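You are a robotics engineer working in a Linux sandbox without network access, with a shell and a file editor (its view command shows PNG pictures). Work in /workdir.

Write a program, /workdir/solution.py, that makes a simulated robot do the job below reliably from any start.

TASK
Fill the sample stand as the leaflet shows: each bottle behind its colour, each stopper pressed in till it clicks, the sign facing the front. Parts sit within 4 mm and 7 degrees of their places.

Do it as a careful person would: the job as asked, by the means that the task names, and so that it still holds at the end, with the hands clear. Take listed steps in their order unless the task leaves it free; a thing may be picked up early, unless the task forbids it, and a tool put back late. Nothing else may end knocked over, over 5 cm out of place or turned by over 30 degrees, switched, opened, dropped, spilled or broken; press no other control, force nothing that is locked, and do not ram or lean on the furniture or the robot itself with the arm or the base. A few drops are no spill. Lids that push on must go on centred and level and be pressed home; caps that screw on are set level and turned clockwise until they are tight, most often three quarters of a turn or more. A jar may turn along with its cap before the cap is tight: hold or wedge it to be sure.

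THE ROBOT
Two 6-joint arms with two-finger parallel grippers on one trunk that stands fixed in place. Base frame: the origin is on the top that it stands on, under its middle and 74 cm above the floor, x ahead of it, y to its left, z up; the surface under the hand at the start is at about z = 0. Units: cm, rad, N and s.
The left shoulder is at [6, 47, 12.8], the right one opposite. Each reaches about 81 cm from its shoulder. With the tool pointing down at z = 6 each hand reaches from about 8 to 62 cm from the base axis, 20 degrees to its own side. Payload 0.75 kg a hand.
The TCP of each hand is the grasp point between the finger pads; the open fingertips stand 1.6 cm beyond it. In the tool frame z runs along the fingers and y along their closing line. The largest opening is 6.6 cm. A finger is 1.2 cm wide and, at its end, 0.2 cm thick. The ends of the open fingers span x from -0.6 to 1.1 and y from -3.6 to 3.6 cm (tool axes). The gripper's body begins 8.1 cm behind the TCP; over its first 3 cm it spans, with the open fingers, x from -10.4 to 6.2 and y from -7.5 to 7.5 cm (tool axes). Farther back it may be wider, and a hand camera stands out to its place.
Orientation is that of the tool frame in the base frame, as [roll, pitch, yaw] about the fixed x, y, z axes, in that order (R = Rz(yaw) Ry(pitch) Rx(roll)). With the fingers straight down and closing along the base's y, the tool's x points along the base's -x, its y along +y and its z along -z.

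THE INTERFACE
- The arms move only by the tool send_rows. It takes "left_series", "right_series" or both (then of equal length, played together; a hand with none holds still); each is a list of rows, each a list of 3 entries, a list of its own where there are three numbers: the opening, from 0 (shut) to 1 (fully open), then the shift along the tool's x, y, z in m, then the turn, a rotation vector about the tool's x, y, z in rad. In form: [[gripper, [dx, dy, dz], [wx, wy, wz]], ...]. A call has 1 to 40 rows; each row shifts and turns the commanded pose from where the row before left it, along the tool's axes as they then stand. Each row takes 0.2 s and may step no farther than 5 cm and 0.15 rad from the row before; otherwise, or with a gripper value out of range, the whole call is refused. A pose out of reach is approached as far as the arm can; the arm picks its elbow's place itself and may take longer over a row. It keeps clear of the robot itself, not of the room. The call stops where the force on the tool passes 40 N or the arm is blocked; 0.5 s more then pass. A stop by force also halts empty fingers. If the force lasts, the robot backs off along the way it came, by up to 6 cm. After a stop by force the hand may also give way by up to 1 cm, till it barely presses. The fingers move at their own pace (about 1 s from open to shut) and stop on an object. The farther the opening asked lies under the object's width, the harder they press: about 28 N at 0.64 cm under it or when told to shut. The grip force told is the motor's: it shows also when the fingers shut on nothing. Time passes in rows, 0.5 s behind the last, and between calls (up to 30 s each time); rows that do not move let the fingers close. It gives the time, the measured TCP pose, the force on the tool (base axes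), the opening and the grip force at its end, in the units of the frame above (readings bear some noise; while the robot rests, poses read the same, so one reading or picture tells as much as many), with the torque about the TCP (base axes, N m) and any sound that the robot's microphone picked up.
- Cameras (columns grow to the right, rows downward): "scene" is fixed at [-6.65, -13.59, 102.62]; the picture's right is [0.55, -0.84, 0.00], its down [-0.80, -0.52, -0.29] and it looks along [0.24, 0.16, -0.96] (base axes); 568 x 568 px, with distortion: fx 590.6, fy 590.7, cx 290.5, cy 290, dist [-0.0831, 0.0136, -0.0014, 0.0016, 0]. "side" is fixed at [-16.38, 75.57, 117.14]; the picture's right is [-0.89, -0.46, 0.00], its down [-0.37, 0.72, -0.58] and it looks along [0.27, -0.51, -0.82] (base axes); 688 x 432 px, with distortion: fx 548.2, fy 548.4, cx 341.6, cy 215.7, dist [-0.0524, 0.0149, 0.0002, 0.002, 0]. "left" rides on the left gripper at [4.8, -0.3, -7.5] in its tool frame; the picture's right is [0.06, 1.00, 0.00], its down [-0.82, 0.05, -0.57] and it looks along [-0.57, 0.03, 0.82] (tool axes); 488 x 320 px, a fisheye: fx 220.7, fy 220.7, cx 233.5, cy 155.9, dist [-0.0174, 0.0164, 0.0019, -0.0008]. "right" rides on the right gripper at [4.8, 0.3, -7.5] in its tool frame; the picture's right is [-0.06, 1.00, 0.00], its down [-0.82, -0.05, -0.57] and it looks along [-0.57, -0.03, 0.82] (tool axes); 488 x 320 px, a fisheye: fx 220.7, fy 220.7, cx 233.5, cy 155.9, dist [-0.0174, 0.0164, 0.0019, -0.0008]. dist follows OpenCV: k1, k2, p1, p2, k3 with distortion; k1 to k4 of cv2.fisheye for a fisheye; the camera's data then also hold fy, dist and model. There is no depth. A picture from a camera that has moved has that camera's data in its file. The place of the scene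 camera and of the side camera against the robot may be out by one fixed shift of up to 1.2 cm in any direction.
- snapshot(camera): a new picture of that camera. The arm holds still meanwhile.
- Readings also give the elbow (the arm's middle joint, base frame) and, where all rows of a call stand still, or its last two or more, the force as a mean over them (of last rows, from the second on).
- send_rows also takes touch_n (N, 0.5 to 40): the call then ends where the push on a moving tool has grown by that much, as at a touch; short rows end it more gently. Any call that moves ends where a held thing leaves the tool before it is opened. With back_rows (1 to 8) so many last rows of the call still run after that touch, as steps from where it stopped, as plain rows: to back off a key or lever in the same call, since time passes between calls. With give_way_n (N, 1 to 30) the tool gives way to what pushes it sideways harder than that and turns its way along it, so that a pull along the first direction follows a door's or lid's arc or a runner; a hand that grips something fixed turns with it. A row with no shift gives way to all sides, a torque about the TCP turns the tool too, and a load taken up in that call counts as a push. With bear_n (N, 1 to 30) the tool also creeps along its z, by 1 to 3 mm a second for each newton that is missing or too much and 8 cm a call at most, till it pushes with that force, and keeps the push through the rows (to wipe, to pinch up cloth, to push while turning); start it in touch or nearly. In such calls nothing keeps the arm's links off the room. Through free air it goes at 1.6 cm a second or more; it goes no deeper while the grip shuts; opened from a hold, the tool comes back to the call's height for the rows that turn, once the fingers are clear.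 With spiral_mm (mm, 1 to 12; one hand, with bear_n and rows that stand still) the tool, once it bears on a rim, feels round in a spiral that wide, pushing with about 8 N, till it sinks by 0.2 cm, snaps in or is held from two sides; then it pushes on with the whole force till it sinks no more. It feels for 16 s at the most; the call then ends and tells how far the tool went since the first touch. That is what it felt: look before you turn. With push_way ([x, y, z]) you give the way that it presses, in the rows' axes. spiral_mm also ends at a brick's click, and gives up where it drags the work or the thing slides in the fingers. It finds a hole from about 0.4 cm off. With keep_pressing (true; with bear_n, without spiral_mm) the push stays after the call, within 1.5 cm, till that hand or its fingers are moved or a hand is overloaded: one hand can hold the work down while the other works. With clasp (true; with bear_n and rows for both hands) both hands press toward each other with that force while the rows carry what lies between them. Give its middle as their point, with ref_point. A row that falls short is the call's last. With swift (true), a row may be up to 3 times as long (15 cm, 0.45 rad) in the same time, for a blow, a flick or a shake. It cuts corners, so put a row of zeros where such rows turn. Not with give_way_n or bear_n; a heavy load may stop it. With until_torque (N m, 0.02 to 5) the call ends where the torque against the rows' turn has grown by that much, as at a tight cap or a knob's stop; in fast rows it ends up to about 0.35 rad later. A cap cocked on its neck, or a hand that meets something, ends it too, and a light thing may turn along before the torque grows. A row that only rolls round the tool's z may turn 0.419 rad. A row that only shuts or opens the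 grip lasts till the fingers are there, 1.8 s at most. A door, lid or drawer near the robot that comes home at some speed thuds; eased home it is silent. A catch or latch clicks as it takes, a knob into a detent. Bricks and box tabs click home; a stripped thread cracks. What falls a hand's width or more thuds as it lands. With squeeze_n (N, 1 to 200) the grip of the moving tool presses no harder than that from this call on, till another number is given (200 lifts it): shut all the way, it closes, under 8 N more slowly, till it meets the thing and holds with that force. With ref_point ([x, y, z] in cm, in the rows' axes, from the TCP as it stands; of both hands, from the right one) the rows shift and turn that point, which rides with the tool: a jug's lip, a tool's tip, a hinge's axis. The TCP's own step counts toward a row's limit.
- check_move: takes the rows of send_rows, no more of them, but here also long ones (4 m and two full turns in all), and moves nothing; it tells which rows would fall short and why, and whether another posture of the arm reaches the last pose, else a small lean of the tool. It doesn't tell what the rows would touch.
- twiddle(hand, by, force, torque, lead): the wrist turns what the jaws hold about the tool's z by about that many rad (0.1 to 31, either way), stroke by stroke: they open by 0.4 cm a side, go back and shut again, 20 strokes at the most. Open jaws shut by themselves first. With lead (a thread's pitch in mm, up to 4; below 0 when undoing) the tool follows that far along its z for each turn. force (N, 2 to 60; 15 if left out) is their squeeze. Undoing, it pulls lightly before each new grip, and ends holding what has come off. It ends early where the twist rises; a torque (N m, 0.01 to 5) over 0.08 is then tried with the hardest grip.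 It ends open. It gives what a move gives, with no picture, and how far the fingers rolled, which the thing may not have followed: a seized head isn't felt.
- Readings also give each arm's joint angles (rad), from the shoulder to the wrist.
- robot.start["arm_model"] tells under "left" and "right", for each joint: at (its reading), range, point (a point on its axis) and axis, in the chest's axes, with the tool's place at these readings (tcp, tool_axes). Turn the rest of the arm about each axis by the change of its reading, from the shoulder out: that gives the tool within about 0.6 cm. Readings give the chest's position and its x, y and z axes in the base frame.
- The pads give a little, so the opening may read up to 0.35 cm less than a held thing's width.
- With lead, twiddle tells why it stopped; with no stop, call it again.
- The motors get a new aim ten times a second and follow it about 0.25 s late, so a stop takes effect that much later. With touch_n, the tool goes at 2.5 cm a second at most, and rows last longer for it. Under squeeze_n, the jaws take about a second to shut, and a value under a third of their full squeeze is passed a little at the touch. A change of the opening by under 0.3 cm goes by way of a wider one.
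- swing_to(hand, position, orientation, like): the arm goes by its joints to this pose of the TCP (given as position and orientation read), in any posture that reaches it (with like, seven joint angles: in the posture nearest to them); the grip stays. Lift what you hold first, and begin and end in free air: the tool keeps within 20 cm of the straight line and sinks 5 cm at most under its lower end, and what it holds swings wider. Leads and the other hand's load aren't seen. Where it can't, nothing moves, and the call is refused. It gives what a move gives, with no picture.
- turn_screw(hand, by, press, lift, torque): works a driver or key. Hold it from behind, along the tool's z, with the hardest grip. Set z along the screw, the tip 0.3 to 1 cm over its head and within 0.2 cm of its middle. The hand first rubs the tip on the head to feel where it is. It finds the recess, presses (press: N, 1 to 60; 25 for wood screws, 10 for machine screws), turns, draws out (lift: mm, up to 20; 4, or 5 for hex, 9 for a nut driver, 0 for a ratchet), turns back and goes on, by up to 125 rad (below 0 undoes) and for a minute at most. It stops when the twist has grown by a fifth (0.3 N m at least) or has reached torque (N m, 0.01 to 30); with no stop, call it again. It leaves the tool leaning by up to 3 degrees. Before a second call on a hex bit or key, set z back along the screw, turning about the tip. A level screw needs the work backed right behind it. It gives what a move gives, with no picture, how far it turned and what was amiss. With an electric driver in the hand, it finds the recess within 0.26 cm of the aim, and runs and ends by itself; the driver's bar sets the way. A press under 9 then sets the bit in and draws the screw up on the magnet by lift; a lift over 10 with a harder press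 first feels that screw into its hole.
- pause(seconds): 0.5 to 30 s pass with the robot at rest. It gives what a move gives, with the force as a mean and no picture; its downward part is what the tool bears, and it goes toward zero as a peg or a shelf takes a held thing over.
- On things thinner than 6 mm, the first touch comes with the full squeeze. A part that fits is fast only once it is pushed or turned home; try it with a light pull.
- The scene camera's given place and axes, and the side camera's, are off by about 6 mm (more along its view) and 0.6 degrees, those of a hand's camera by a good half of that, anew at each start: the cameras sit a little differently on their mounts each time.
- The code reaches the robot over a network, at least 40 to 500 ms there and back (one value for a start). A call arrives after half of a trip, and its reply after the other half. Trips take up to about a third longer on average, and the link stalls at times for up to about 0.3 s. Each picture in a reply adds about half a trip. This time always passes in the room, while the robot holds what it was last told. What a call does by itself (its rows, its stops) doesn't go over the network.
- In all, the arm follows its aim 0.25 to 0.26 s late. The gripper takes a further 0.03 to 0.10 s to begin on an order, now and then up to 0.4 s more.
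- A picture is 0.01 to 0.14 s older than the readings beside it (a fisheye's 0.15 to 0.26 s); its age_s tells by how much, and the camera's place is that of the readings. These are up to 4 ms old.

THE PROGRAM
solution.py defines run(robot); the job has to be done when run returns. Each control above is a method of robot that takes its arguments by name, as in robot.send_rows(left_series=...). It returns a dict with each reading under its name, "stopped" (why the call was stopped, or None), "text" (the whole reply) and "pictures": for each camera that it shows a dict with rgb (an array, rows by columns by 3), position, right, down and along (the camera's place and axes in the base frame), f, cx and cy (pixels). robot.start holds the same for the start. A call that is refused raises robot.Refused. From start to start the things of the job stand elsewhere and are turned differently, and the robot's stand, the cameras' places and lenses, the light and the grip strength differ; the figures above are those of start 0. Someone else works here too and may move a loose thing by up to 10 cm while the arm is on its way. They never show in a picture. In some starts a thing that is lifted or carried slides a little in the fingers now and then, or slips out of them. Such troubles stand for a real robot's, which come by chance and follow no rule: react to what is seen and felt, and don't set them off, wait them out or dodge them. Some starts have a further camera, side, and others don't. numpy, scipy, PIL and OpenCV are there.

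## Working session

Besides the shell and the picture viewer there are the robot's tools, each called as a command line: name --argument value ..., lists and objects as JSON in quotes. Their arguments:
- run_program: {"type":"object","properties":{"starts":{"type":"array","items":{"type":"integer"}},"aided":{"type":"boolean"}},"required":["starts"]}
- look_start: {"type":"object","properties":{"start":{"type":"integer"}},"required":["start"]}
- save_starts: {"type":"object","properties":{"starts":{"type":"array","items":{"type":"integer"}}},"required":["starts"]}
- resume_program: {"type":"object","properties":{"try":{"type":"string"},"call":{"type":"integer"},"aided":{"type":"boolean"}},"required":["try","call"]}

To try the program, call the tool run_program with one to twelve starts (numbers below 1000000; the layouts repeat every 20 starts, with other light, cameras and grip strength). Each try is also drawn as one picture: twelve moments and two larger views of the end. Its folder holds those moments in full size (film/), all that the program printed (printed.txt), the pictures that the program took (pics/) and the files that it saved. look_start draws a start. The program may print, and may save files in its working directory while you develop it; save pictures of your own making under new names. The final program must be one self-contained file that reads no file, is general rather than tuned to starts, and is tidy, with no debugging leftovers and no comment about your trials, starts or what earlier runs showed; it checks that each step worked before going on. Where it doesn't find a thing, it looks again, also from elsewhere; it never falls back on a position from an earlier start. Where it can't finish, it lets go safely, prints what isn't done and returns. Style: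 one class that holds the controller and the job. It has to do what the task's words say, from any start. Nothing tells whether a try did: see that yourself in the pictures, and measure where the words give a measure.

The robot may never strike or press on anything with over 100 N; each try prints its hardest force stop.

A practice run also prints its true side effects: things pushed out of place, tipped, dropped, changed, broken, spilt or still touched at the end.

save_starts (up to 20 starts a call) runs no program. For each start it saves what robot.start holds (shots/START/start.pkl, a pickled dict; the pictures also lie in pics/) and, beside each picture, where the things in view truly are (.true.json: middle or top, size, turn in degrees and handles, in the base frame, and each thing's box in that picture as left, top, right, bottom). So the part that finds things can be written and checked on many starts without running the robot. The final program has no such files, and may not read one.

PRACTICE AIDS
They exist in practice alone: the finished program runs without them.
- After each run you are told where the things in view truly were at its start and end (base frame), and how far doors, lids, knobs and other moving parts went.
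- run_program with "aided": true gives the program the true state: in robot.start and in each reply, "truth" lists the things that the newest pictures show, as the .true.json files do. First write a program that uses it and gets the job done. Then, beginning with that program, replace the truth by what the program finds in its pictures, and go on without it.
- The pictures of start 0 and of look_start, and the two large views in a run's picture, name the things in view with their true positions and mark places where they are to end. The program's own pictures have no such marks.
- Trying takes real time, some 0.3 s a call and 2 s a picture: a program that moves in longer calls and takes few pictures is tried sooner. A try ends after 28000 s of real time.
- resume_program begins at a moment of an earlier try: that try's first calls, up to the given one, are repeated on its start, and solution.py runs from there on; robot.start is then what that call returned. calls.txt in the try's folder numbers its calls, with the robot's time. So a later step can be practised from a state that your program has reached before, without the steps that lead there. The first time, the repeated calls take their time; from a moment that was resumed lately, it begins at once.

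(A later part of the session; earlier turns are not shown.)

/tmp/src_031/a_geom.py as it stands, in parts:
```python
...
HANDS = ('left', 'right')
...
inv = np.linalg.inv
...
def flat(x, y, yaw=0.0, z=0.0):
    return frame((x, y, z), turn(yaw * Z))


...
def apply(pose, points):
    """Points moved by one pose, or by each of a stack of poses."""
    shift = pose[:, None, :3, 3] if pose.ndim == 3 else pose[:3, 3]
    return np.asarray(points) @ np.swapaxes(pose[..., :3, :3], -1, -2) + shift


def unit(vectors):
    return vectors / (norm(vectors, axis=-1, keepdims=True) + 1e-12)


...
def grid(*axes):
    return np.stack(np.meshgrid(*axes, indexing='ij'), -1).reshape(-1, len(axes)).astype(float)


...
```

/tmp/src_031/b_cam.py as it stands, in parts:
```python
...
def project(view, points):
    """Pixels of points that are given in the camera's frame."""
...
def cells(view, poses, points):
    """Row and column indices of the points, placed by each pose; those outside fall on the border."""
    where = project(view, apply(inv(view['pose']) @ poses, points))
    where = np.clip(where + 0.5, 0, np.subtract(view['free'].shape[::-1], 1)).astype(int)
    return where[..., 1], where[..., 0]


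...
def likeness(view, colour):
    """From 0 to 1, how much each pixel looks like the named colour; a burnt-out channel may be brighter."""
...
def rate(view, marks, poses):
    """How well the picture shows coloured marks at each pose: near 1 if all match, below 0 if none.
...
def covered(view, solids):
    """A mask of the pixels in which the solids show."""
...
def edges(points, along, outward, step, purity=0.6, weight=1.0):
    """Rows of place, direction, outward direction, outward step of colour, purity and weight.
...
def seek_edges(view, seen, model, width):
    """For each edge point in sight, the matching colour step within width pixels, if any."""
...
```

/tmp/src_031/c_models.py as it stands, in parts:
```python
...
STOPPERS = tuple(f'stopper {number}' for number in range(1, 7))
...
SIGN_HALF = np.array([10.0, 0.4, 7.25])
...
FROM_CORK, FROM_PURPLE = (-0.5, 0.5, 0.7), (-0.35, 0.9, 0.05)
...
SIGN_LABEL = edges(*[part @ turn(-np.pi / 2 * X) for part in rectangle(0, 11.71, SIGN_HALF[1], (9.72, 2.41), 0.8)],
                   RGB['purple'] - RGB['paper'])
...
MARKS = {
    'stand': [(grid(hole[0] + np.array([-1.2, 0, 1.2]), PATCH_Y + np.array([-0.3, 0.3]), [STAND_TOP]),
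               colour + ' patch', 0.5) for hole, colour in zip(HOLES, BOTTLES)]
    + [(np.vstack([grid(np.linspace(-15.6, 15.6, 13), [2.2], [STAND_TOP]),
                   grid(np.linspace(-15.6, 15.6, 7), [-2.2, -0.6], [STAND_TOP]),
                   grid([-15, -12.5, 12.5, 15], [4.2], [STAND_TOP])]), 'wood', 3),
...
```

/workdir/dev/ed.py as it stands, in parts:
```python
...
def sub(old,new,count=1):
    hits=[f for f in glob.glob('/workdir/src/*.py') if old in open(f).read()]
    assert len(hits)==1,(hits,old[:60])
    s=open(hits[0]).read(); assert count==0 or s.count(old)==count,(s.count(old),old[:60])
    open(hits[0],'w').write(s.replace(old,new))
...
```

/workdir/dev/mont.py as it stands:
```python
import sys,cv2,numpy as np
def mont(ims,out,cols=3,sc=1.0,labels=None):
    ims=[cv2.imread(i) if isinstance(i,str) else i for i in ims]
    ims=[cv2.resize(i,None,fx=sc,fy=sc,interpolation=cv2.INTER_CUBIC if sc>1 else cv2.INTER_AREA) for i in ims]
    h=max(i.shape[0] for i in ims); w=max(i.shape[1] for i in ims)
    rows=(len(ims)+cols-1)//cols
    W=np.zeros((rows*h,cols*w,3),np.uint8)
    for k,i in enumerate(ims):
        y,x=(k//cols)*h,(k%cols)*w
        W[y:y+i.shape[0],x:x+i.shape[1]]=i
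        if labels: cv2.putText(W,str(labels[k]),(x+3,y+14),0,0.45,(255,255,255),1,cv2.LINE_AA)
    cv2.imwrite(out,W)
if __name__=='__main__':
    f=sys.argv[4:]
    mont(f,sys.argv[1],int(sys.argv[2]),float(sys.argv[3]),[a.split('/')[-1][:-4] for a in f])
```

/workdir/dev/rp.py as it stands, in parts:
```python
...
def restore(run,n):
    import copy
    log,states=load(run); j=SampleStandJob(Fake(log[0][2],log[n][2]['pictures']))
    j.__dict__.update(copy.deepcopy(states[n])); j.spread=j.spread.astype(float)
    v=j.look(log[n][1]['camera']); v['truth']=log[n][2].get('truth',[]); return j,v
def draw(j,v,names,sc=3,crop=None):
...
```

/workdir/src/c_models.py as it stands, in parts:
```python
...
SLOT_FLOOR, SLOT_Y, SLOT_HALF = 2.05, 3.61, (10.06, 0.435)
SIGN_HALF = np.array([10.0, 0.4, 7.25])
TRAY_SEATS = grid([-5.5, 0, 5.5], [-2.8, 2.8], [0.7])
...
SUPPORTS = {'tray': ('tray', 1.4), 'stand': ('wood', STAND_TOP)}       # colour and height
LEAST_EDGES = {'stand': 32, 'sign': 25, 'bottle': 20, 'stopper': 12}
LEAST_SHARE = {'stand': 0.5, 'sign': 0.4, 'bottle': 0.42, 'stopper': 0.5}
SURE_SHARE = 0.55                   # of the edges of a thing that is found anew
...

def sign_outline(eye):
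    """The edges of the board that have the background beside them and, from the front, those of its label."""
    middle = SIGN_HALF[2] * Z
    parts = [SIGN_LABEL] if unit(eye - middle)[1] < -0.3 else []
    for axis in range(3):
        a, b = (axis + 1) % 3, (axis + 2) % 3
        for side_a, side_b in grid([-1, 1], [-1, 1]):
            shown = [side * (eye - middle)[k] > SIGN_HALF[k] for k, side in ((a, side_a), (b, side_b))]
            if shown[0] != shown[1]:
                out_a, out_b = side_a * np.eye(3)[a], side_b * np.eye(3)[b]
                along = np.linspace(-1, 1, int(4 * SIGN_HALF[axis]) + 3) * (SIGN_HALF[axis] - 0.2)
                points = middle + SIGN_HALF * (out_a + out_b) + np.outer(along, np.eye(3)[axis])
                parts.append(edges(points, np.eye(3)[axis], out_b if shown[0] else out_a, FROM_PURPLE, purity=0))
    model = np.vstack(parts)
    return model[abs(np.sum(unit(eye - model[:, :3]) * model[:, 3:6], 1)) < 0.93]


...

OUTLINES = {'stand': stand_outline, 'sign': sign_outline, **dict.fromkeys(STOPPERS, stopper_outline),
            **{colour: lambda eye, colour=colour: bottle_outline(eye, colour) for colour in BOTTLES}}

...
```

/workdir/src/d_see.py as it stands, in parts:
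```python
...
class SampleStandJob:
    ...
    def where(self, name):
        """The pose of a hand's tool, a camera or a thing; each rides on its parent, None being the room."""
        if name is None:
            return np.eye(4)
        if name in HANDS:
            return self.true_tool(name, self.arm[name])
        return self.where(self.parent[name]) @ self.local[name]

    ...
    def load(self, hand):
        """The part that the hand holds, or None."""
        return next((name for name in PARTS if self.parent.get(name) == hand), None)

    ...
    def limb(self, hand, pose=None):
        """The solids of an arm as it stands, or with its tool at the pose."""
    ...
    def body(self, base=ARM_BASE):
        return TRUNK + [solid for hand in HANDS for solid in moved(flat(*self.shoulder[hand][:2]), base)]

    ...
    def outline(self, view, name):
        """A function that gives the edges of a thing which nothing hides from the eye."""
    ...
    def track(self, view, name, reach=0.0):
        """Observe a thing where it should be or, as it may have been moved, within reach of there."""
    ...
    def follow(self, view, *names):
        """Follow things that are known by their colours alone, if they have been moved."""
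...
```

```bash
cd /workdir; cat dev/rp.py; cat dev/off.py; cat dev/wrap.py; ls runs/032_start437 | head; ls runs/032_start437/pics | head -12; head -30 runs/032_start437/out.txt | cut -c1-220
```

```text
# replay: rp.py RUN  n:name[,name] ...   draws edge fits into v/a.png
exec(open('/workdir/dev/off.py').read())
from mont import mont
_L={}
def load(run):
    if run not in _L: _L.clear(); _L[run]=pickle.load(open(glob.glob(f'/workdir/runs/{run}*/log.pkl')[0],'rb'))
    return _L[run]
def restore(run,n):
    import copy
    log,states=load(run); j=SampleStandJob(Fake(log[0][2],log[n][2]['pictures']))
    j.__dict__.update(copy.deepcopy(states[n])); j.spread=j.spread.astype(float)
    v=j.look(log[n][1]['camera']); v['truth']=log[n][2].get('truth',[]); return j,v
def draw(j,v,names,sc=3,crop=None):
    im=cv2.resize(np.clip(v['image']*1.15,0,255).astype(np.uint8)[...,::-1],None,fx=sc,fy=sc,interpolation=cv2.INTER_CUBIC); P=[]
    for n in names:
        v['guess']=j.where(n); seen=inv(v['pose'])@v['guess']; m=j.outline(v,n)(inv(seen)[:3,3])
        if not len(m): continue
        vis,found,tg,nr=seek_edges(v,seen,m,2); p=project(v,apply(seen,m[:,:3])); good=found&(abs(np.sum((p-tg)*nr,1))<1); P.append(p[vis])
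        for a,b,c in zip(p,vis,good):
            if b: cv2.circle(im,tuple(np.int32((a+.5)*sc)),1,(0,255,0) if c else (0,0,255),-1)
    if crop and P:
        c=np.int32(P[-1].mean(0)*sc); h=crop*sc; x=max(c[0]-h,0); y=max(c[1]-h,0); im=im[y:y+2*h,x:x+2*h]
    return im
if __name__=='__main__':
    ims=[];lab=[]; sc=int(sys.argv[2]); crop=int(sys.argv[3]) or None
    for a in sys.argv[4:]:
        run=sys.argv[1]
        if '/' in a: run,a=a.split('/')
        n,names=a.split(':'); names=[x.replace('c','stopper ') if x[0]=='c' else x for x in names.split(',') if x]
        j,v=restore(run,int(n))
        for x in names:
            if x in j.local: print(n,x,j.track(v,x,0 if j.parent[x] else 2))
        ims.append(draw(j,v,[x for x in names if x in j.local],sc,crop)); lab.append(a)
    mont(ims,'/workdir/v/a.png',max(1,1500//ims[0].shape[1]),1.0,lab)
# offline harness: a job object fed from stored pictures
import pickle,json,time,sys,glob,numpy as np
sys.path.insert(0,'/workdir/dev')
for f in sorted(glob.glob('/workdir/src/*.py')): pass
SRC=''.join(open(f).read() for f in sorted(glob.glob('/workdir/src/*.py')))
exec(compile(SRC,'SRC','exec'))
np.set_printoptions(precision=2,suppress=True,linewidth=170)
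NM={'root bottle':'red','ginger bottle':'yellow','turmeric bottle':'orange','galangal bottle':'green','cinnamon bottle':'brown','clove bottle':'black',
 'sample stand':'stand','market sign':'sign','stand leaflet':'leaflet'}
def alltruth(s):
    T={};C={}
    for f in glob.glob(f'/workdir/shots/{s%20}/pics/*.true.json'):
        for t in json.load(open(f))['things']:
            if 'cork' in t['name']: C[tuple(t['centre'])]=t
            else: T[NM[t['name']]]=t
    return T,sorted(C)
class Fake:
    class Refused(Exception): pass
    def __init__(s,start,pics=None): s.start=start; s.pics=pics or start['pictures']
    def snapshot(s,camera): return {'pictures':{camera:s.pics[camera]}}
def fromshot(s): return SampleStandJob(Fake(pickle.load(open(f'/workdir/shots/{s}/start.pkl','rb'))))


# ---------------- dev wrapper
import pickle, traceback, time, copy
NM={'root bottle':'red','ginger bottle':'yellow','turmeric bottle':'orange','galangal bottle':'green','cinnamon bottle':'brown','clove bottle':'black',
 'sample stand':'stand','market sign':'sign','stand leaflet':'leaflet'}
MID={'bottle':4.1,'stopper':1.3,'sign':7.25,'stand':2.0,'leaflet':13.3}
def fmt(x): return str(np.round(x,2).tolist()).replace(', ',' ') if isinstance(x,(np.ndarray,float,np.floating,list)) else str(x)
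class Recorder:
    def __init__(s,robot):
        s._r=robot; s.start=robot.start; s.Refused=robot.Refused; s.log=[('start',{},robot.start)]; s.out=open('out.txt','w'); s.truth=robot.start.get('truth',[]); s.states={}; s.pic=0
    def __getattr__(s,name):
        def call(**k):
            r=getattr(s._r,name)(**k); s.log.append((name,k,r))
            if name=='snapshot': s.truth=r.get('truth',[]); s.pic=len(s.log)-1
            else:
                ex=[l for l in r['text'].split('\n') if l and not l.startswith(('left_','right_','chest','t:','left joints','right joints'))]
                if ex: print(f'     [{len(s.log)-1}]',' | '.join(l.split('; the commanded')[0].replace('the force on the tool changed by as much as was asked','touch') for l in ex)[:330],file=s.out)
            return r
        return call
    def say(s,*a): print(f'[{len(s.log)-1}]',*[fmt(x) for x in a],file=s.out,flush=True)
    def close(s):
        s.out.close(); pickle.dump((s.log,s.states),open('log.pkl','wb'))
_fit=fit_edges; LAST={}
def fit_edges(*a):
    r=_fit(*a)
    if len(a[4])>2: LAST.setdefault('f',[]).append(r[:2])
    return r
class Dev(SampleStandJob):
    troubles=0
    def say(s,*a): s.robot.say(*a)
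    def note(s,t): s.troubles+=1; s.say('TROUBLE',t)
    def mid(s,n): return apply(s.where(n),MID[KIND[n]]*Z)
    def true(s,n):
        if n not in s.local or KIND[n] not in MID: return None
        L=[t for t in s.robot.truth if NM.get(t['name'])==n or (KIND[n]=='stopper' and 'cork' in t['name'])]
        return min(L,key=lambda t:norm(t['centre']-s.mid(n))) if L else None
    def err(s,n):
        t=s.true(n)
        if t is None: return ''
        o=' err '+fmt(s.mid(n)-t['centre'])+f' tilt {np.degrees(tilt_of(s.where(n))):.1f}/{t["tilt"]}'
        if KIND[n] not in ROUND: o+=f' dyaw {np.degrees(wrap(yaw_of(s.where(n))-np.radians(t["yaw"]))):.1f}'
        return o
    def look(s,c):
        v=super().look(c); s.keep(); return v
    def keep(s):
        s.robot.states[s.robot.pic]=copy.deepcopy({k:(v.astype(np.float32) if k=='spread' else v) for k,v in s.__dict__.items() if k!='robot'})
    def observe(s,v,n,g,ls):
        LAST['f']=[]; before=s.mid(n); sp=np.trace(s.spread[INDEX[n],INDEX[n]]); s.loose=False
        r=super().observe(v,n,g,ls)
        s.say('   ',v['camera'][0],n,'ok' if r else 'FAIL',' '.join(f'{a}/{b:.2f}' for a,b in LAST['f']),f'd={norm(s.mid(n)-before):.2f}','MOVED' if s.loose else '',s.err(n)); return r
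    def loosen(s,n,sp): s.loose=True; super().loosen(n,sp)
    def observe_fingers(s,v):
        LAST['f']=[]; r=super().observe_fingers(v); s.say('    fingers',r,' '.join(f'{a}/{b:.2f}' for a,b in LAST['f'])); return r
    def search(s,v,n,c,reach,att,*b):
        r=super().search(v,n,c,reach,att,*b)
        if np.min(reach)>3 and (n not in BOTTLES or np.min(reach)<20): s.say('      search',n,f'{r[0]:.2f}',None if r[1] is None else np.r_[r[1][:2,3],np.degrees(yaw_of(r[1]))])
        return r
    def resting(s,views,n,c):
        r=super().resting(views,n,c); s.say('  RESTING',n,'near',np.array(c),len(views),'views score',float(r[0]),None if r[1] is None else np.r_[apply(r[1],MID[KIND[n]]*Z),np.degrees(tilt_of(r[1])),np.degrees(heading(r[1][:3,2]))])
        for t in s.robot.truth:
            if norm(np.subtract(t['centre'],c)[:2])<7 and (NM.get(t['name'])==n or 'cork' in t['name'] and n in STOPPERS): s.say('     true',t['name'],t['centre'],t['tilt'],t.get('yaw'))
        return r
    def lower(s,h,z,*f):
        n=s.load(h)
        if n and SEATS[n][0] in s.local and norm(s.seat(n)[:2,3]-s.where(n)[:2,3])<2:
            b=SEATS[n][0]; t,tb=s.true(n),s.true(b)
            if t and tb:
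                R=s.where('stand')[:3,:3]; e=(s.mid(n)-t['centre'])-(s.mid(b)-tb['centre'])
                s.say('  OVER',n,'est miss',(s.where(n)[:3,3]-s.seat(n)[:3,3])@R,'rel err',e@R)
        r=super().lower(h,z,*f); s.say('  lowered',h,f'{r:.2f}','F',s.reply[h+'_wrist_force']); return r
    def settle(s,h,g,tip,tol):
        n=len(s.robot.log); super().settle(h,g,tip,tol); s.say('  settled in',len(s.robot.log)-n,apply(s.where(h),tip)-apply(g,tip))
def _logged(name):
    def f(s,*a):
        s.say(name.upper(),*[(x if isinstance(x,str) else np.r_[x[:3,3],yaw_of(x),tilt_of(-x)]) for x in a if isinstance(x,str) or getattr(x,'shape',0)==(4,4) and name!='release'],f't={s.reply["t"]}')
        return getattr(SampleStandJob,name)(s,*a)
    return f
for _n in ('seek','dislodge','find','fetch','grasp','deliver','insert','set_down','hand_over','release','recover','send_observer'): setattr(Dev,_n,_logged(_n))
def run(robot):
    r=Recorder(robot); j=Dev(r); t0=time.time()
    try: exp(j) if 'exp' in globals() else j.run()
    except Exception: r.say(traceback.format_exc()); print(traceback.format_exc()[-400:])
    print('troubles',j.troubles,'pics',len(r.states),'calls',len(r.log),'real',int(time.time()-t0),'cpu',int(time.process_time()))
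    r.close()
calls.txt
film
film.png
log.pkl
out.txt
pics
printed.txt
solution.py
000_left.json
000_left.png
000_right.json
000_right.png
000_scene.json
000_scene.png
000_side.json
000_side.png
005_scene.json
005_scene.png
006_right.json
006_right.png
[0] FIND stand leaflet tray sign red yellow orange green brown black t=0.0
[3]       search stand 0.83 [36.54 4.5 -111.76]
[3]       search stand 0.83 [36.54 4.5 -111.76]
[3]     s stand ok 378/0.96 d=0.21   err [0.81 -0.06 0.0] tilt 0.0/0 dyaw -0.5
[3]       search stand 0.82 [36.26 4.18 -111.54]
[3]     s stand ok 378/0.96 379/0.97 d=0.02   err [0.79 -0.08 -0.0] tilt 0.0/0 dyaw -0.5
[3]       search tray 0.48 [31.0 -24.0 -0.69]
[3]       search tray 0.48 [31.0 -24.0 -0.69]
[3]       search leaflet 0.75 [64.0 20.25 -103.43]
[3]       search leaflet 0.75 [64.0 20.25 -103.43]
[3]       search sign 0.77 [47.6 -27.4 90.69]
[3]       search sign 0.77 [47.6 -27.4 90.69]
[3]     s sign ok 165/0.74 d=0.17   err [0.58 -0.23 0.0] tilt 0.0/0 dyaw -0.3
[3]     s yellow ok 57/0.65 d=0.06   err [0.9 -0.25 0.0] tilt 0.0/0
[3]     s red ok 82/0.66 d=0.11   err [1.09 -0.26 0.0] tilt 0.0/0
[3]     s brown ok 99/0.81 d=0.11   err [0.83 -0.3 0.0] tilt 0.0/0
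[3]     s orange ok 89/0.71 d=0.10   err [0.82 -0.2 -0.0] tilt 0.0/0
[3]     s green ok 82/0.69 d=0.06   err [0.89 -0.24 -0.0] tilt 0.0/0
[3]     s black FAIL 13/0.15 d=0.00   err [-38.27 -75.57 0.0] tilt 0.0/0
[3]     s black ok 75/0.69 d=0.65   err [1.02 -0.17 -0.0] tilt 0.0/0
[4]     fingers True 91/0.99
[6]     fingers True 89/0.97
[6]       search stand 0.73 [34.55 7.44 -109.43]
[6]     r stand ok 79/0.19 402/0.96 d=0.19   err [0.56 -0.18 0.0] tilt 0.0/0 dyaw -0.6
[8]     fingers True 83/0.90
[8]     r stand ok 345/0.93 345/0.93 d=0.03   err [0.53 -0.19 0.0] tilt 0.0/0 dyaw -0.7
[10]     fingers True 92/1.00
[10]     r stand ok 321/0.98 321/0.98 d=0.01   err [0.53 -0.2 0.0] tilt 0.0/0 dyaw -0.7
[12]     fingers True 90/0.98
[12]     r stand ok 362/0.98 362/0.98 d=0.01   err [0.52 -0.22 0.0] tilt 0.0/0 dyaw -0.7
```

```bash
cd /workdir; cat > dev/y1.py <<'E'
exec(open('/workdir/dev/off.py').read())
exec(open('/workdir/dev/rp.py').read().split("if __name__")[0])
j,v=restore('032_start437',3)
print(v['camera'], j.gain)
im=np.clip(v['image']*1.15,0,255).astype(np.uint8)
p=project(v,apply(inv(v['pose']),np.array([[33,-27,1.8]])))[0].astype(int)
c=lambda a: cv2.resize(a[p[1]-70:p[1]+70,p[0]-70:p[0]+70],None,fx=4,fy=4,interpolation=cv2.INTER_CUBIC)
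L=[c(im)[...,::-1]]+[cv2.cvtColor(c(np.uint8(likeness(v,k)*255)),cv2.COLOR_GRAY2BGR) for k in ('tray','cork','table')]
mont(L,'/workdir/v/a.png',2,1.0,['im','tray','cork','table'])
for pose in (flat(33.8,-27.2,np.pi/2),flat(31,-24,0)):
    print(rate(v,MARKS['tray'],pose[None]),[rate(v,[m],pose[None]) for m in MARKS['tray']])
    print(v['image'][cells(v,pose[None],MARKS['tray'][0][0])][0].round())
E
python dev/y1.py
```

```text
scene {'scene': array([1.03, 1.05, 0.96])}
[0.37] [array([0.33]), array([0.44]), array([0.39])]
[[ 68.  76.  72.]
 [ 67.  75.  71.]
 [ 71.  80.  74.]
 [ 77.  84.  79.]
 [ 80.  82.  65.]
 [ 70.  77.  73.]
 [ 72.  79.  74.]
 [ 42.  47.  44.]
 [ 81.  81.  64.]
 [106. 104.  79.]
 [ 98.  97.  75.]
 [126. 124.  94.]
 [ 88.  82.  61.]
 [106. 104.  80.]
 [107.  92.  64.]
 [126. 123.  95.]
 [ 45.  50.  47.]
 [115. 113.  91.]
 [109. 107.  81.]]
[0.47] [array([0.35]), array([0.44]), array([0.64])]
[[ 59. 100.  91.]
 [ 77. 125. 114.]
 [ 73. 129. 116.]
 [ 80. 141. 128.]
 [ 90. 100.  92.]
 [100. 100.  77.]
 [ 96.  96.  74.]
 [102. 102.  78.]
 [ 69.  78.  72.]
 [117. 114.  87.]
 [112. 109.  83.]
 [109. 107.  82.]
 [ 79.  79.  64.]
 [ 95.  81.  56.]
 [ 73.  71.  55.]
 [ 82.  81.  63.]
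 [ 76. 130. 118.]
 [ 77.  77.  60.]
 [ 98.  96.  73.]]
```

View /workdir/v/a.png

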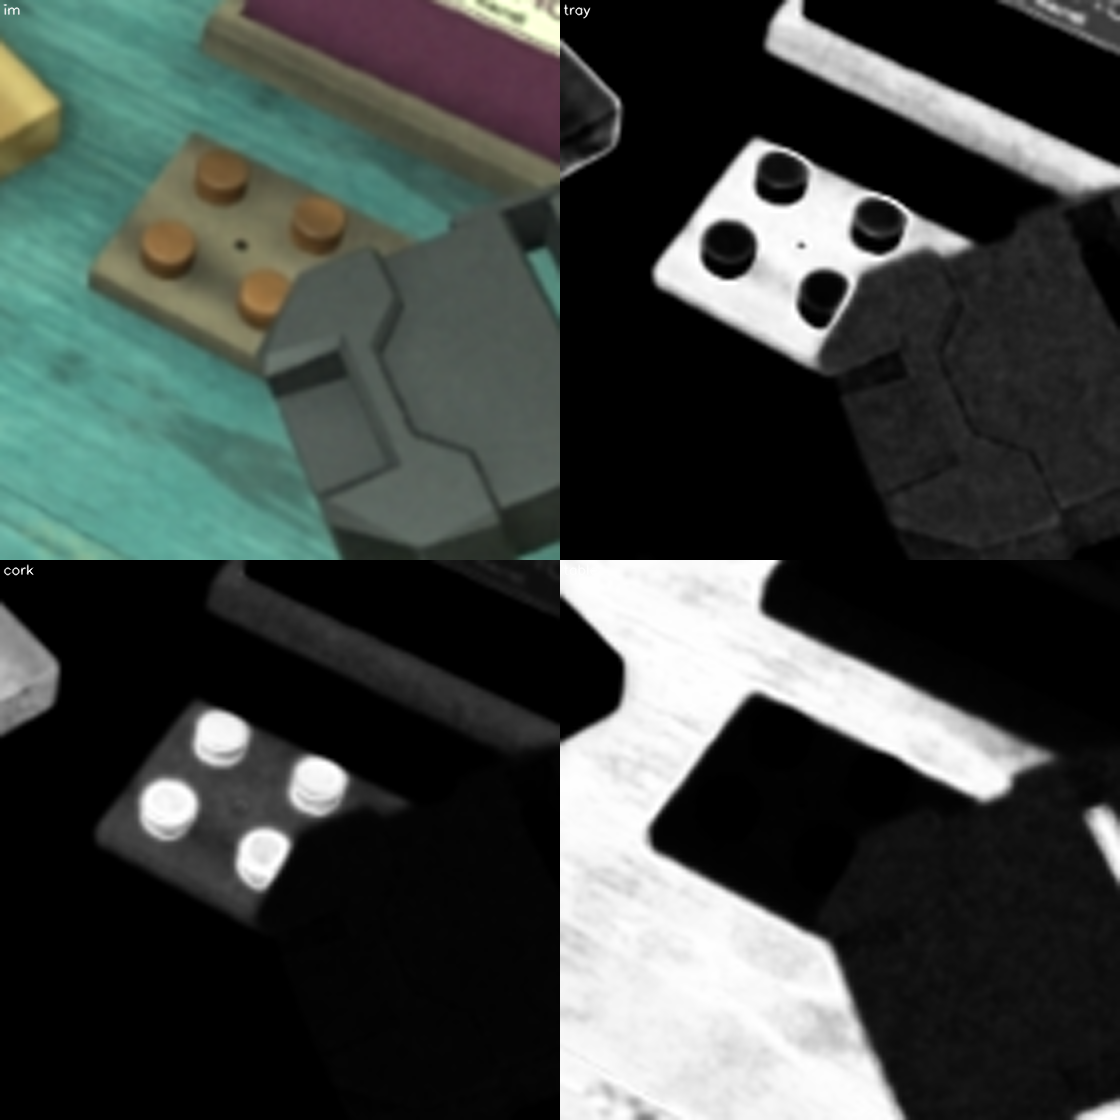

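```bash
cd /workdir; for d in runs/02[5-9]* runs/03*; do [ -f $d/out.txt ] && echo "$(basename $d) $(grep 'search tray' $d/out.txt | awk '{print $4}' | head -14 | tr '\n' ' ') $(grep 'search tray' $d/out.txt | head -1 | sed 's/.*\[\(.*\)\]$/\1/')"; done | tail -70; grep -n 'search tray' runs/032_start437/out.txt | head -20; python - <<'E'
import json
for n in ('000_scene','000_side'):
    d=json.load(open(f'/workdir/runs/032_start437/pics/{n}.json')); print({k:d[k] for k in ('position','along')})
E
```

```text
027_start1029 0.91 0.82 0.00 0.00 0.64 0.76 0.73 0.69 0.78 0.53 0.64  27.75 -38.63 90.69
027_start1034 0.84 0.87 0.06 0.00 0.51 0.84 0.70 0.68 0.64 0.71 0.54 0.59  31.63 -22.0 89.26
027_start1047 0.88 0.91 0.13 0.21 0.56 0.00 0.65 0.69 0.57 0.71 0.48 0.57  26.88 -17.13 89.26
027_start1050 0.90 0.78 0.78 0.71 0.76 0.68 0.66  34.63 -16.12 87.88
027_start1070 0.89 0.42 0.73 0.77 0.69 0.75 0.69 0.67  33.25 -16.25 89.31
027_start1082 0.92 0.12 0.68 0.62 0.68 0.71 0.63 0.61  33.25 -32.88 89.31
027_start1094 0.87 0.86 0.07 0.74 0.70 0.70 0.75 0.55 0.62  33.75 -24.0 90.0
027_start1099 0.90 0.60 0.79 0.73 0.73 0.48 0.61  23.25 -33.12 88.57
027_start1106 0.87 0.91 0.86 0.67 0.71 0.71 0.75 0.51 0.66  33.25 -31.5 89.26
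027_start1110 0.90 0.70 0.73 0.70 0.73 0.66 0.63  32.75 -18.13 88.57
027_start1112 0.93 0.67 0.00 0.76 0.79 0.70 0.76 0.52 0.66  35.0 -25.75 88.57
027_start77 0.91 0.76 0.72 0.74 0.71 0.54 0.66  33.63 -27.12 88.57
028_start3  
030_start312 0.91 0.91 0.92 0.91 0.71 0.89 0.70 0.79 0.82 0.53 0.68  34.13 -26.13 90.74
030_start313 0.89 0.89 0.89 0.89 0.89 0.89 0.89 0.89 0.89 0.89 0.89 0.89 0.89 0.89  24.12 -36.12 90.74
030_start314 0.91 0.91 0.70 0.89 0.71 0.70 0.76 0.77 0.62 0.64  33.12 -21.62 89.31
030_start315 0.91 0.91 0.90 0.72 0.72 0.68 0.79 0.75 0.76 0.62 0.62  34.0 -18.38 88.57
030_start316 0.90 0.90 0.90 0.88 0.71 0.85 0.61 0.67 0.73 0.45 0.72 0.72 0.72 0.72  24.5 -33.25 90.0
030_start317 0.88 0.88 0.88 0.67 0.87 0.68 0.72 0.72 0.52 0.63  33.87 -25.87 90.69
030_start318 0.84 0.84 0.87 0.87 0.77 0.78 0.73 0.72 0.55  29.25 -26.13 88.57
030_start319 0.83 0.83 0.81 0.80 0.82  23.38 -31.5 92.52
031_start320 0.90 0.90 0.74 0.78 0.68 0.74 0.50 0.52  18.63 -26.75 90.0
031_start321 0.89 0.89 0.78 0.79 0.73 0.78 0.50 0.65  28.25 -26.5 87.88
031_start322 0.92 0.92 0.73 0.67 0.89 0.70 0.77 0.66 0.67  32.75 -30.12 91.43
031_start323 0.88 0.88 0.87 0.88 0.88 0.55 0.72 0.70 0.71 0.71 0.71 0.61 0.61  34.13 -32.0 89.26
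031_start324 0.88 0.88 0.87 0.75 0.72 0.85 0.72 0.00 0.00 0.42 0.00 0.67 0.80 0.41  31.87 -30.87 89.26
031_start325 0.88 0.88 0.88 0.88 0.92 0.73 0.79 0.74 0.76 0.50 0.66  33.75 -22.75 89.26
031_start326 0.86 0.86 0.86 0.69 0.74 0.71 0.75 0.48 0.63  33.12 -32.5 90.0
031_start327 0.88 0.88 0.71 0.71 0.71 0.77 0.77 0.60 0.64  26.5 -19.75 89.31
032_start428 0.43 0.43 0.76 0.76 0.66 0.77 0.66 0.73 0.46 0.48  22.38 -23.12 90.69
032_start429 0.90 0.90 0.71 0.73 0.72 0.78 0.48 0.62  27.62 -37.87 92.12
032_start430 0.55 0.55 0.73 0.77 0.67 0.72 0.65 0.66  32.25 -17.37 89.26
032_start431 0.89 0.89 0.70 0.76 0.75 0.74 0.52 0.65  32.88 -32.25 89.31
032_start432 0.88 0.88 0.67 0.80 0.64 0.71 0.51 0.61  32.5 -28.38 89.26
032_start433 0.89 0.89 0.68 0.83 0.72 0.67 0.52 0.65  23.5 -35.75 90.0
032_start434 0.91 0.91 0.77 0.70 0.69 0.75 0.54 0.62  33.0 -22.25 90.74
032_start435 0.90 0.90 0.73 0.73 0.69 0.74 0.61 0.63  33.25 -16.0 89.31
032_start436 0.91 0.91 0.69 0.67 0.72 0.72 0.48 0.62  22.0 -31.87 87.88
032_start437 0.48 0.48 0.49 0.53 0.42 0.45 0.48 0.48 0.37 0.52 0.37 0.48 0.41 0.40  31.0 -24.0 -0.69
032_start438 0.91 0.91 0.71 0.78 0.75 0.75 0.71 0.64  26.88 -28.37 90.74
032_start439 0.90 0.90 0.68 0.64 0.70 0.70 0.48 0.62  22.13 -32.12 89.26
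7:[3]       search tray 0.48 [31.0 -24.0 -0.69]
8:[3]       search tray 0.48 [31.0 -24.0 -0.69]
239:[236]       search tray 0.49 [30.5 -24.37 2.86]
241:[238]       search tray 0.53 [30.5 -30.62 -0.0]
243:[240]       search tray 0.42 [30.13 -24.5 0.74]
251:[244]       search tray 0.45 [30.38 -24.24 -0.74]
333:[380]       search tray 0.48 [30.12 -24.12 -0.74]
387:[460]       search tray 0.48 [30.0 -24.37 0.69]
425:[514]       search tray 0.37 [30.25 -28.12 -55.86]
427:[516]       search tray 0.52 [30.37 -24.37 -1.43]
429:[518]       search tray 0.37 [30.0 -24.37 -1.43]
437:[522]       search tray 0.48 [30.0 -24.12 -0.69]
514:[613]       search tray 0.41 [29.75 -24.0 -2.18]
538:[633]       search tray 0.40 [32.61 -28.05 -45.82]
562:[653]       search tray 0.42 [33.75 -28.27 -57.42]
586:[674]       search tray 0.43 [30.39 -24.18 -1.0]
613:[695]       search tray 0.37 [30.0 -24.36 -1.58]
652:[723]       search tray 0.36 [29.99 -24.37 -1.53]
687:[771]       search tray 0.37 [29.99 -24.37 -2.96]
720:[815]       search tray 0.37 [30.0 -24.37 -1.59]
{'position': [-43.29, -50.59, 102.57], 'along': [0.5851, 0.4004, -0.7052]}
{'position': [12.99, 82.02, 119.84], 'along': [0.1713, -0.534, -0.828]}
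```

```bash
cd /workdir; cat > dev/y2.py <<'E'
exec(open('/workdir/dev/rp.py').read().split("if __name__")[0])
ims=[]
for run in ('032_start437','032_start428','032_start433','032_start435'):
    log,states=load(run); n=min(states)
    j,v=restore(run,n)
    im=np.clip(v['image']*1.15,0,255).astype(np.uint8)[...,::-1].copy()
    m=covered(v,[s for h in HANDS for s in j.limb(h)]+j.body())
    cs,_=cv2.findContours(np.uint8(m),cv2.RETR_LIST,cv2.CHAIN_APPROX_NONE); cv2.drawContours(im,cs,-1,(0,0,255),1)
    ims.append(im)
mont(ims,'/workdir/v/a.png',2,1.0,['']*4)
E
python dev/y2.py
```

```text
(no output)
```

View /workdir/v/a.png

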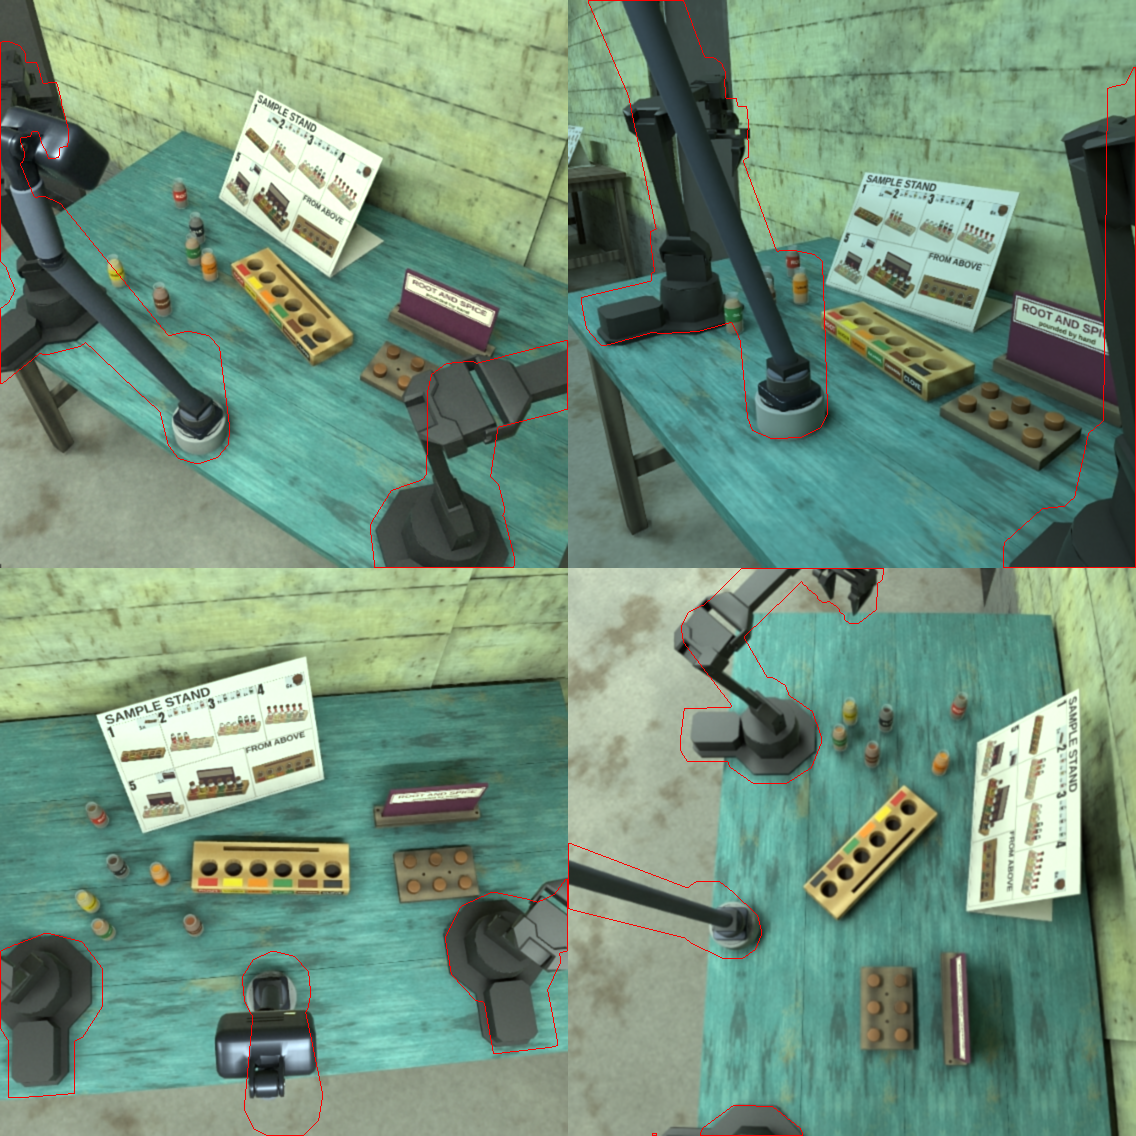

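```bash
cd /workdir; cp -r src /tmp/src_032; cat dev/ed.py; cat > /tmp/e1.py <<'E'
exec(open('/workdir/dev/ed.py').read())
sub('''def sign_outline(eye):
    """The edges of the board that have the background beside them and, from the front, those of its label."""
    middle = SIGN_HALF[2] * Z
    parts = [SIGN_LABEL] if unit(eye - middle)[1] < -0.3 else []
    for axis in range(3):
        a, b = (axis + 1) % 3, (axis + 2) % 3
        for side_a, side_b in grid([-1, 1], [-1, 1]):
            shown = [side * (eye - middle)[k] > SIGN_HALF[k] for k, side in ((a, side_a), (b, side_b))]
            if shown[0] != shown[1]:
                out_a, out_b = side_a * np.eye(3)[a], side_b * np.eye(3)[b]
                along = np.linspace(-1, 1, int(4 * SIGN_HALF[axis]) + 3) * (SIGN_HALF[axis] - 0.2)
                points = middle + SIGN_HALF * (out_a + out_b) + np.outer(along, np.eye(3)[axis])
                parts.append(edges(points, np.eye(3)[axis], out_b if shown[0] else out_a, FROM_PURPLE, purity=0))
    model = np.vstack(parts)
    return model[abs(np.sum(unit(eye - model[:, :3]) * model[:, 3:6], 1)) < 0.93]
''','''def box_outline(eye, half, step, parts=()):
    """The edges of a box that have the background beside them, and further parts, unless they are seen end-on."""
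    middle, parts = half[2] * Z, list(parts)
    for axis in range(3):
        a, b = (axis + 1) % 3, (axis + 2) % 3
        for side_a, side_b in grid([-1, 1], [-1, 1]):
            shown = [side * (eye - middle)[k] > half[k] for k, side in ((a, side_a), (b, side_b))]
            if shown[0] != shown[1]:
                out_a, out_b = side_a * np.eye(3)[a], side_b * np.eye(3)[b]
                along = np.linspace(-1, 1, int(4 * half[axis]) + 3) * (half[axis] - 0.2)
                points = middle + half * (out_a + out_b) + np.outer(along, np.eye(3)[axis])
                parts.append(edges(points, np.eye(3)[axis], out_b if shown[0] else out_a, step, purity=0))
    model = np.vstack(parts)
    return model[abs(np.sum(unit(eye - model[:, :3]) * model[:, 3:6], 1)) < 0.93]


def sign_outline(eye):
    return box_outline(eye, SIGN_HALF, FROM_PURPLE, [SIGN_LABEL] if unit(eye - SIGN_HALF[2] * Z)[1] < -0.3 else [])


def tray_outline(eye):
    return box_outline(eye, TRAY_HALF, FROM_CORK)
''')
sub("SIGN_HALF = np.array([10.0, 0.4, 7.25])","SIGN_HALF, TRAY_HALF = np.array([10.0, 0.4, 7.25]), np.array([8.3, 5.5, 0.9])")
sub("OUTLINES = {'stand': stand_outline, 'sign': sign_outline, **dict.fromkeys(STOPPERS, stopper_outline),\n","OUTLINES = {'stand': stand_outline, 'tray': tray_outline, 'sign': sign_outline,\n            **dict.fromkeys(STOPPERS, stopper_outline),\n")
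sub("LEAST_EDGES = {'stand': 32, ","LEAST_EDGES = {'stand': 32, 'tray': 40, ")
sub("LEAST_SHARE = {'stand': 0.5, ","LEAST_SHARE = {'stand': 0.5, 'tray': 0.55, ")
E
python /tmp/e1.py; cat > dev/y3.py <<'E'
# measure the tray: offsets of its edges once all stoppers in it are tracked
exec(open('/workdir/dev/rp.py').read().split("if __name__")[0])
import re
ims=[];R=[]
for run in [f'032_start{s}' for s in range(428,440) if s!=437]:
    idx=[int(m) for m in re.findall(r'\[(\d+)\] +search tray',open(f'runs/{run}/out.txt').read())]
    for n in idx[2:5]:
        j,v=restore(run,n)
        if v['camera'] not in HANDS or 'tray' not in j.local: continue
        j.follow(v,'tray')
        ok=[j.track(v,s,2) for s in STOPPERS if j.parent.get(s)=='tray']
        if sum(ok)<4: continue
        v['guess']=j.where('tray'); seen=inv(v['pose'])@v['guess']; m=j.outline(v,'tray')(inv(seen)[:3,3])
        vis,found,tg,nr=seek_edges(v,seen,m,6)
        p=project(v,apply(seen,m[:,:3])); miss=np.sum((tg-p)*nr,1)
        sl=np.stack([np.sum((project(v,apply(seen,m[:,:3]+1e-3*d))-p)*nr,1)*1e3 for d in np.eye(3)],1)
        A=np.c_[sl[:,0]*np.sign(m[:,0])*(abs(m[:,0])>8.2),sl[:,1]*np.sign(m[:,1])*(abs(m[:,1])>5.45),sl[:,2]*(m[:,2]>1.75),sl[:,2]*(m[:,2]<.05)]
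        R.append((A[found],miss[found]))
        if len(ims)<6 and n==idx[2]: ims.append(draw(j,v,['tray'],2,130)[:520,:520])
A=np.vstack([a for a,_ in R]); b=np.concatenate([b for _,b in R]); w=np.ones(len(b))
for _ in range(10):
    x=np.linalg.lstsq(A*w[:,None],b*w,rcond=None)[0]; w=1/np.sqrt(1+((A@x-b)/.7)**2)
print(len(R),len(b),x,np.median(abs(A@x-b)))
mont(ims,'/workdir/v/a.png',3,1.0,['']*len(ims))
E
python dev/y3.py
```

```text
import glob
def sub(old,new,count=1):
    hits=[f for f in glob.glob('/workdir/src/*.py') if old in open(f).read()]
    assert len(hits)==1,(hits,old[:60])
    s=open(hits[0]).read(); assert count==0 or s.count(old)==count,(s.count(old),old[:60])
    open(hits[0],'w').write(s.replace(old,new))
def method(name,new):
    """replace a whole method/function"""
    import re
    for f in glob.glob('/workdir/src/*.py'):
        s=open(f).read(); m=re.search(r'^( *)(@staticmethod\n *)?def '+name+r'\(',s,re.M)
        if m:
            ind=len(m[1]); e=re.search(r'\n\n+(?= {0,%d}\S)|\n*\Z'%ind,s[m.end():]); 
            open(f,'w').write(s[:m.start()]+new.strip('\n')+s[m.end()+e.start():]); return
    raise KeyError(name)
31 2880 [ 0.21  0.03 -0.19  0.21] 0.4998955064478422
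```

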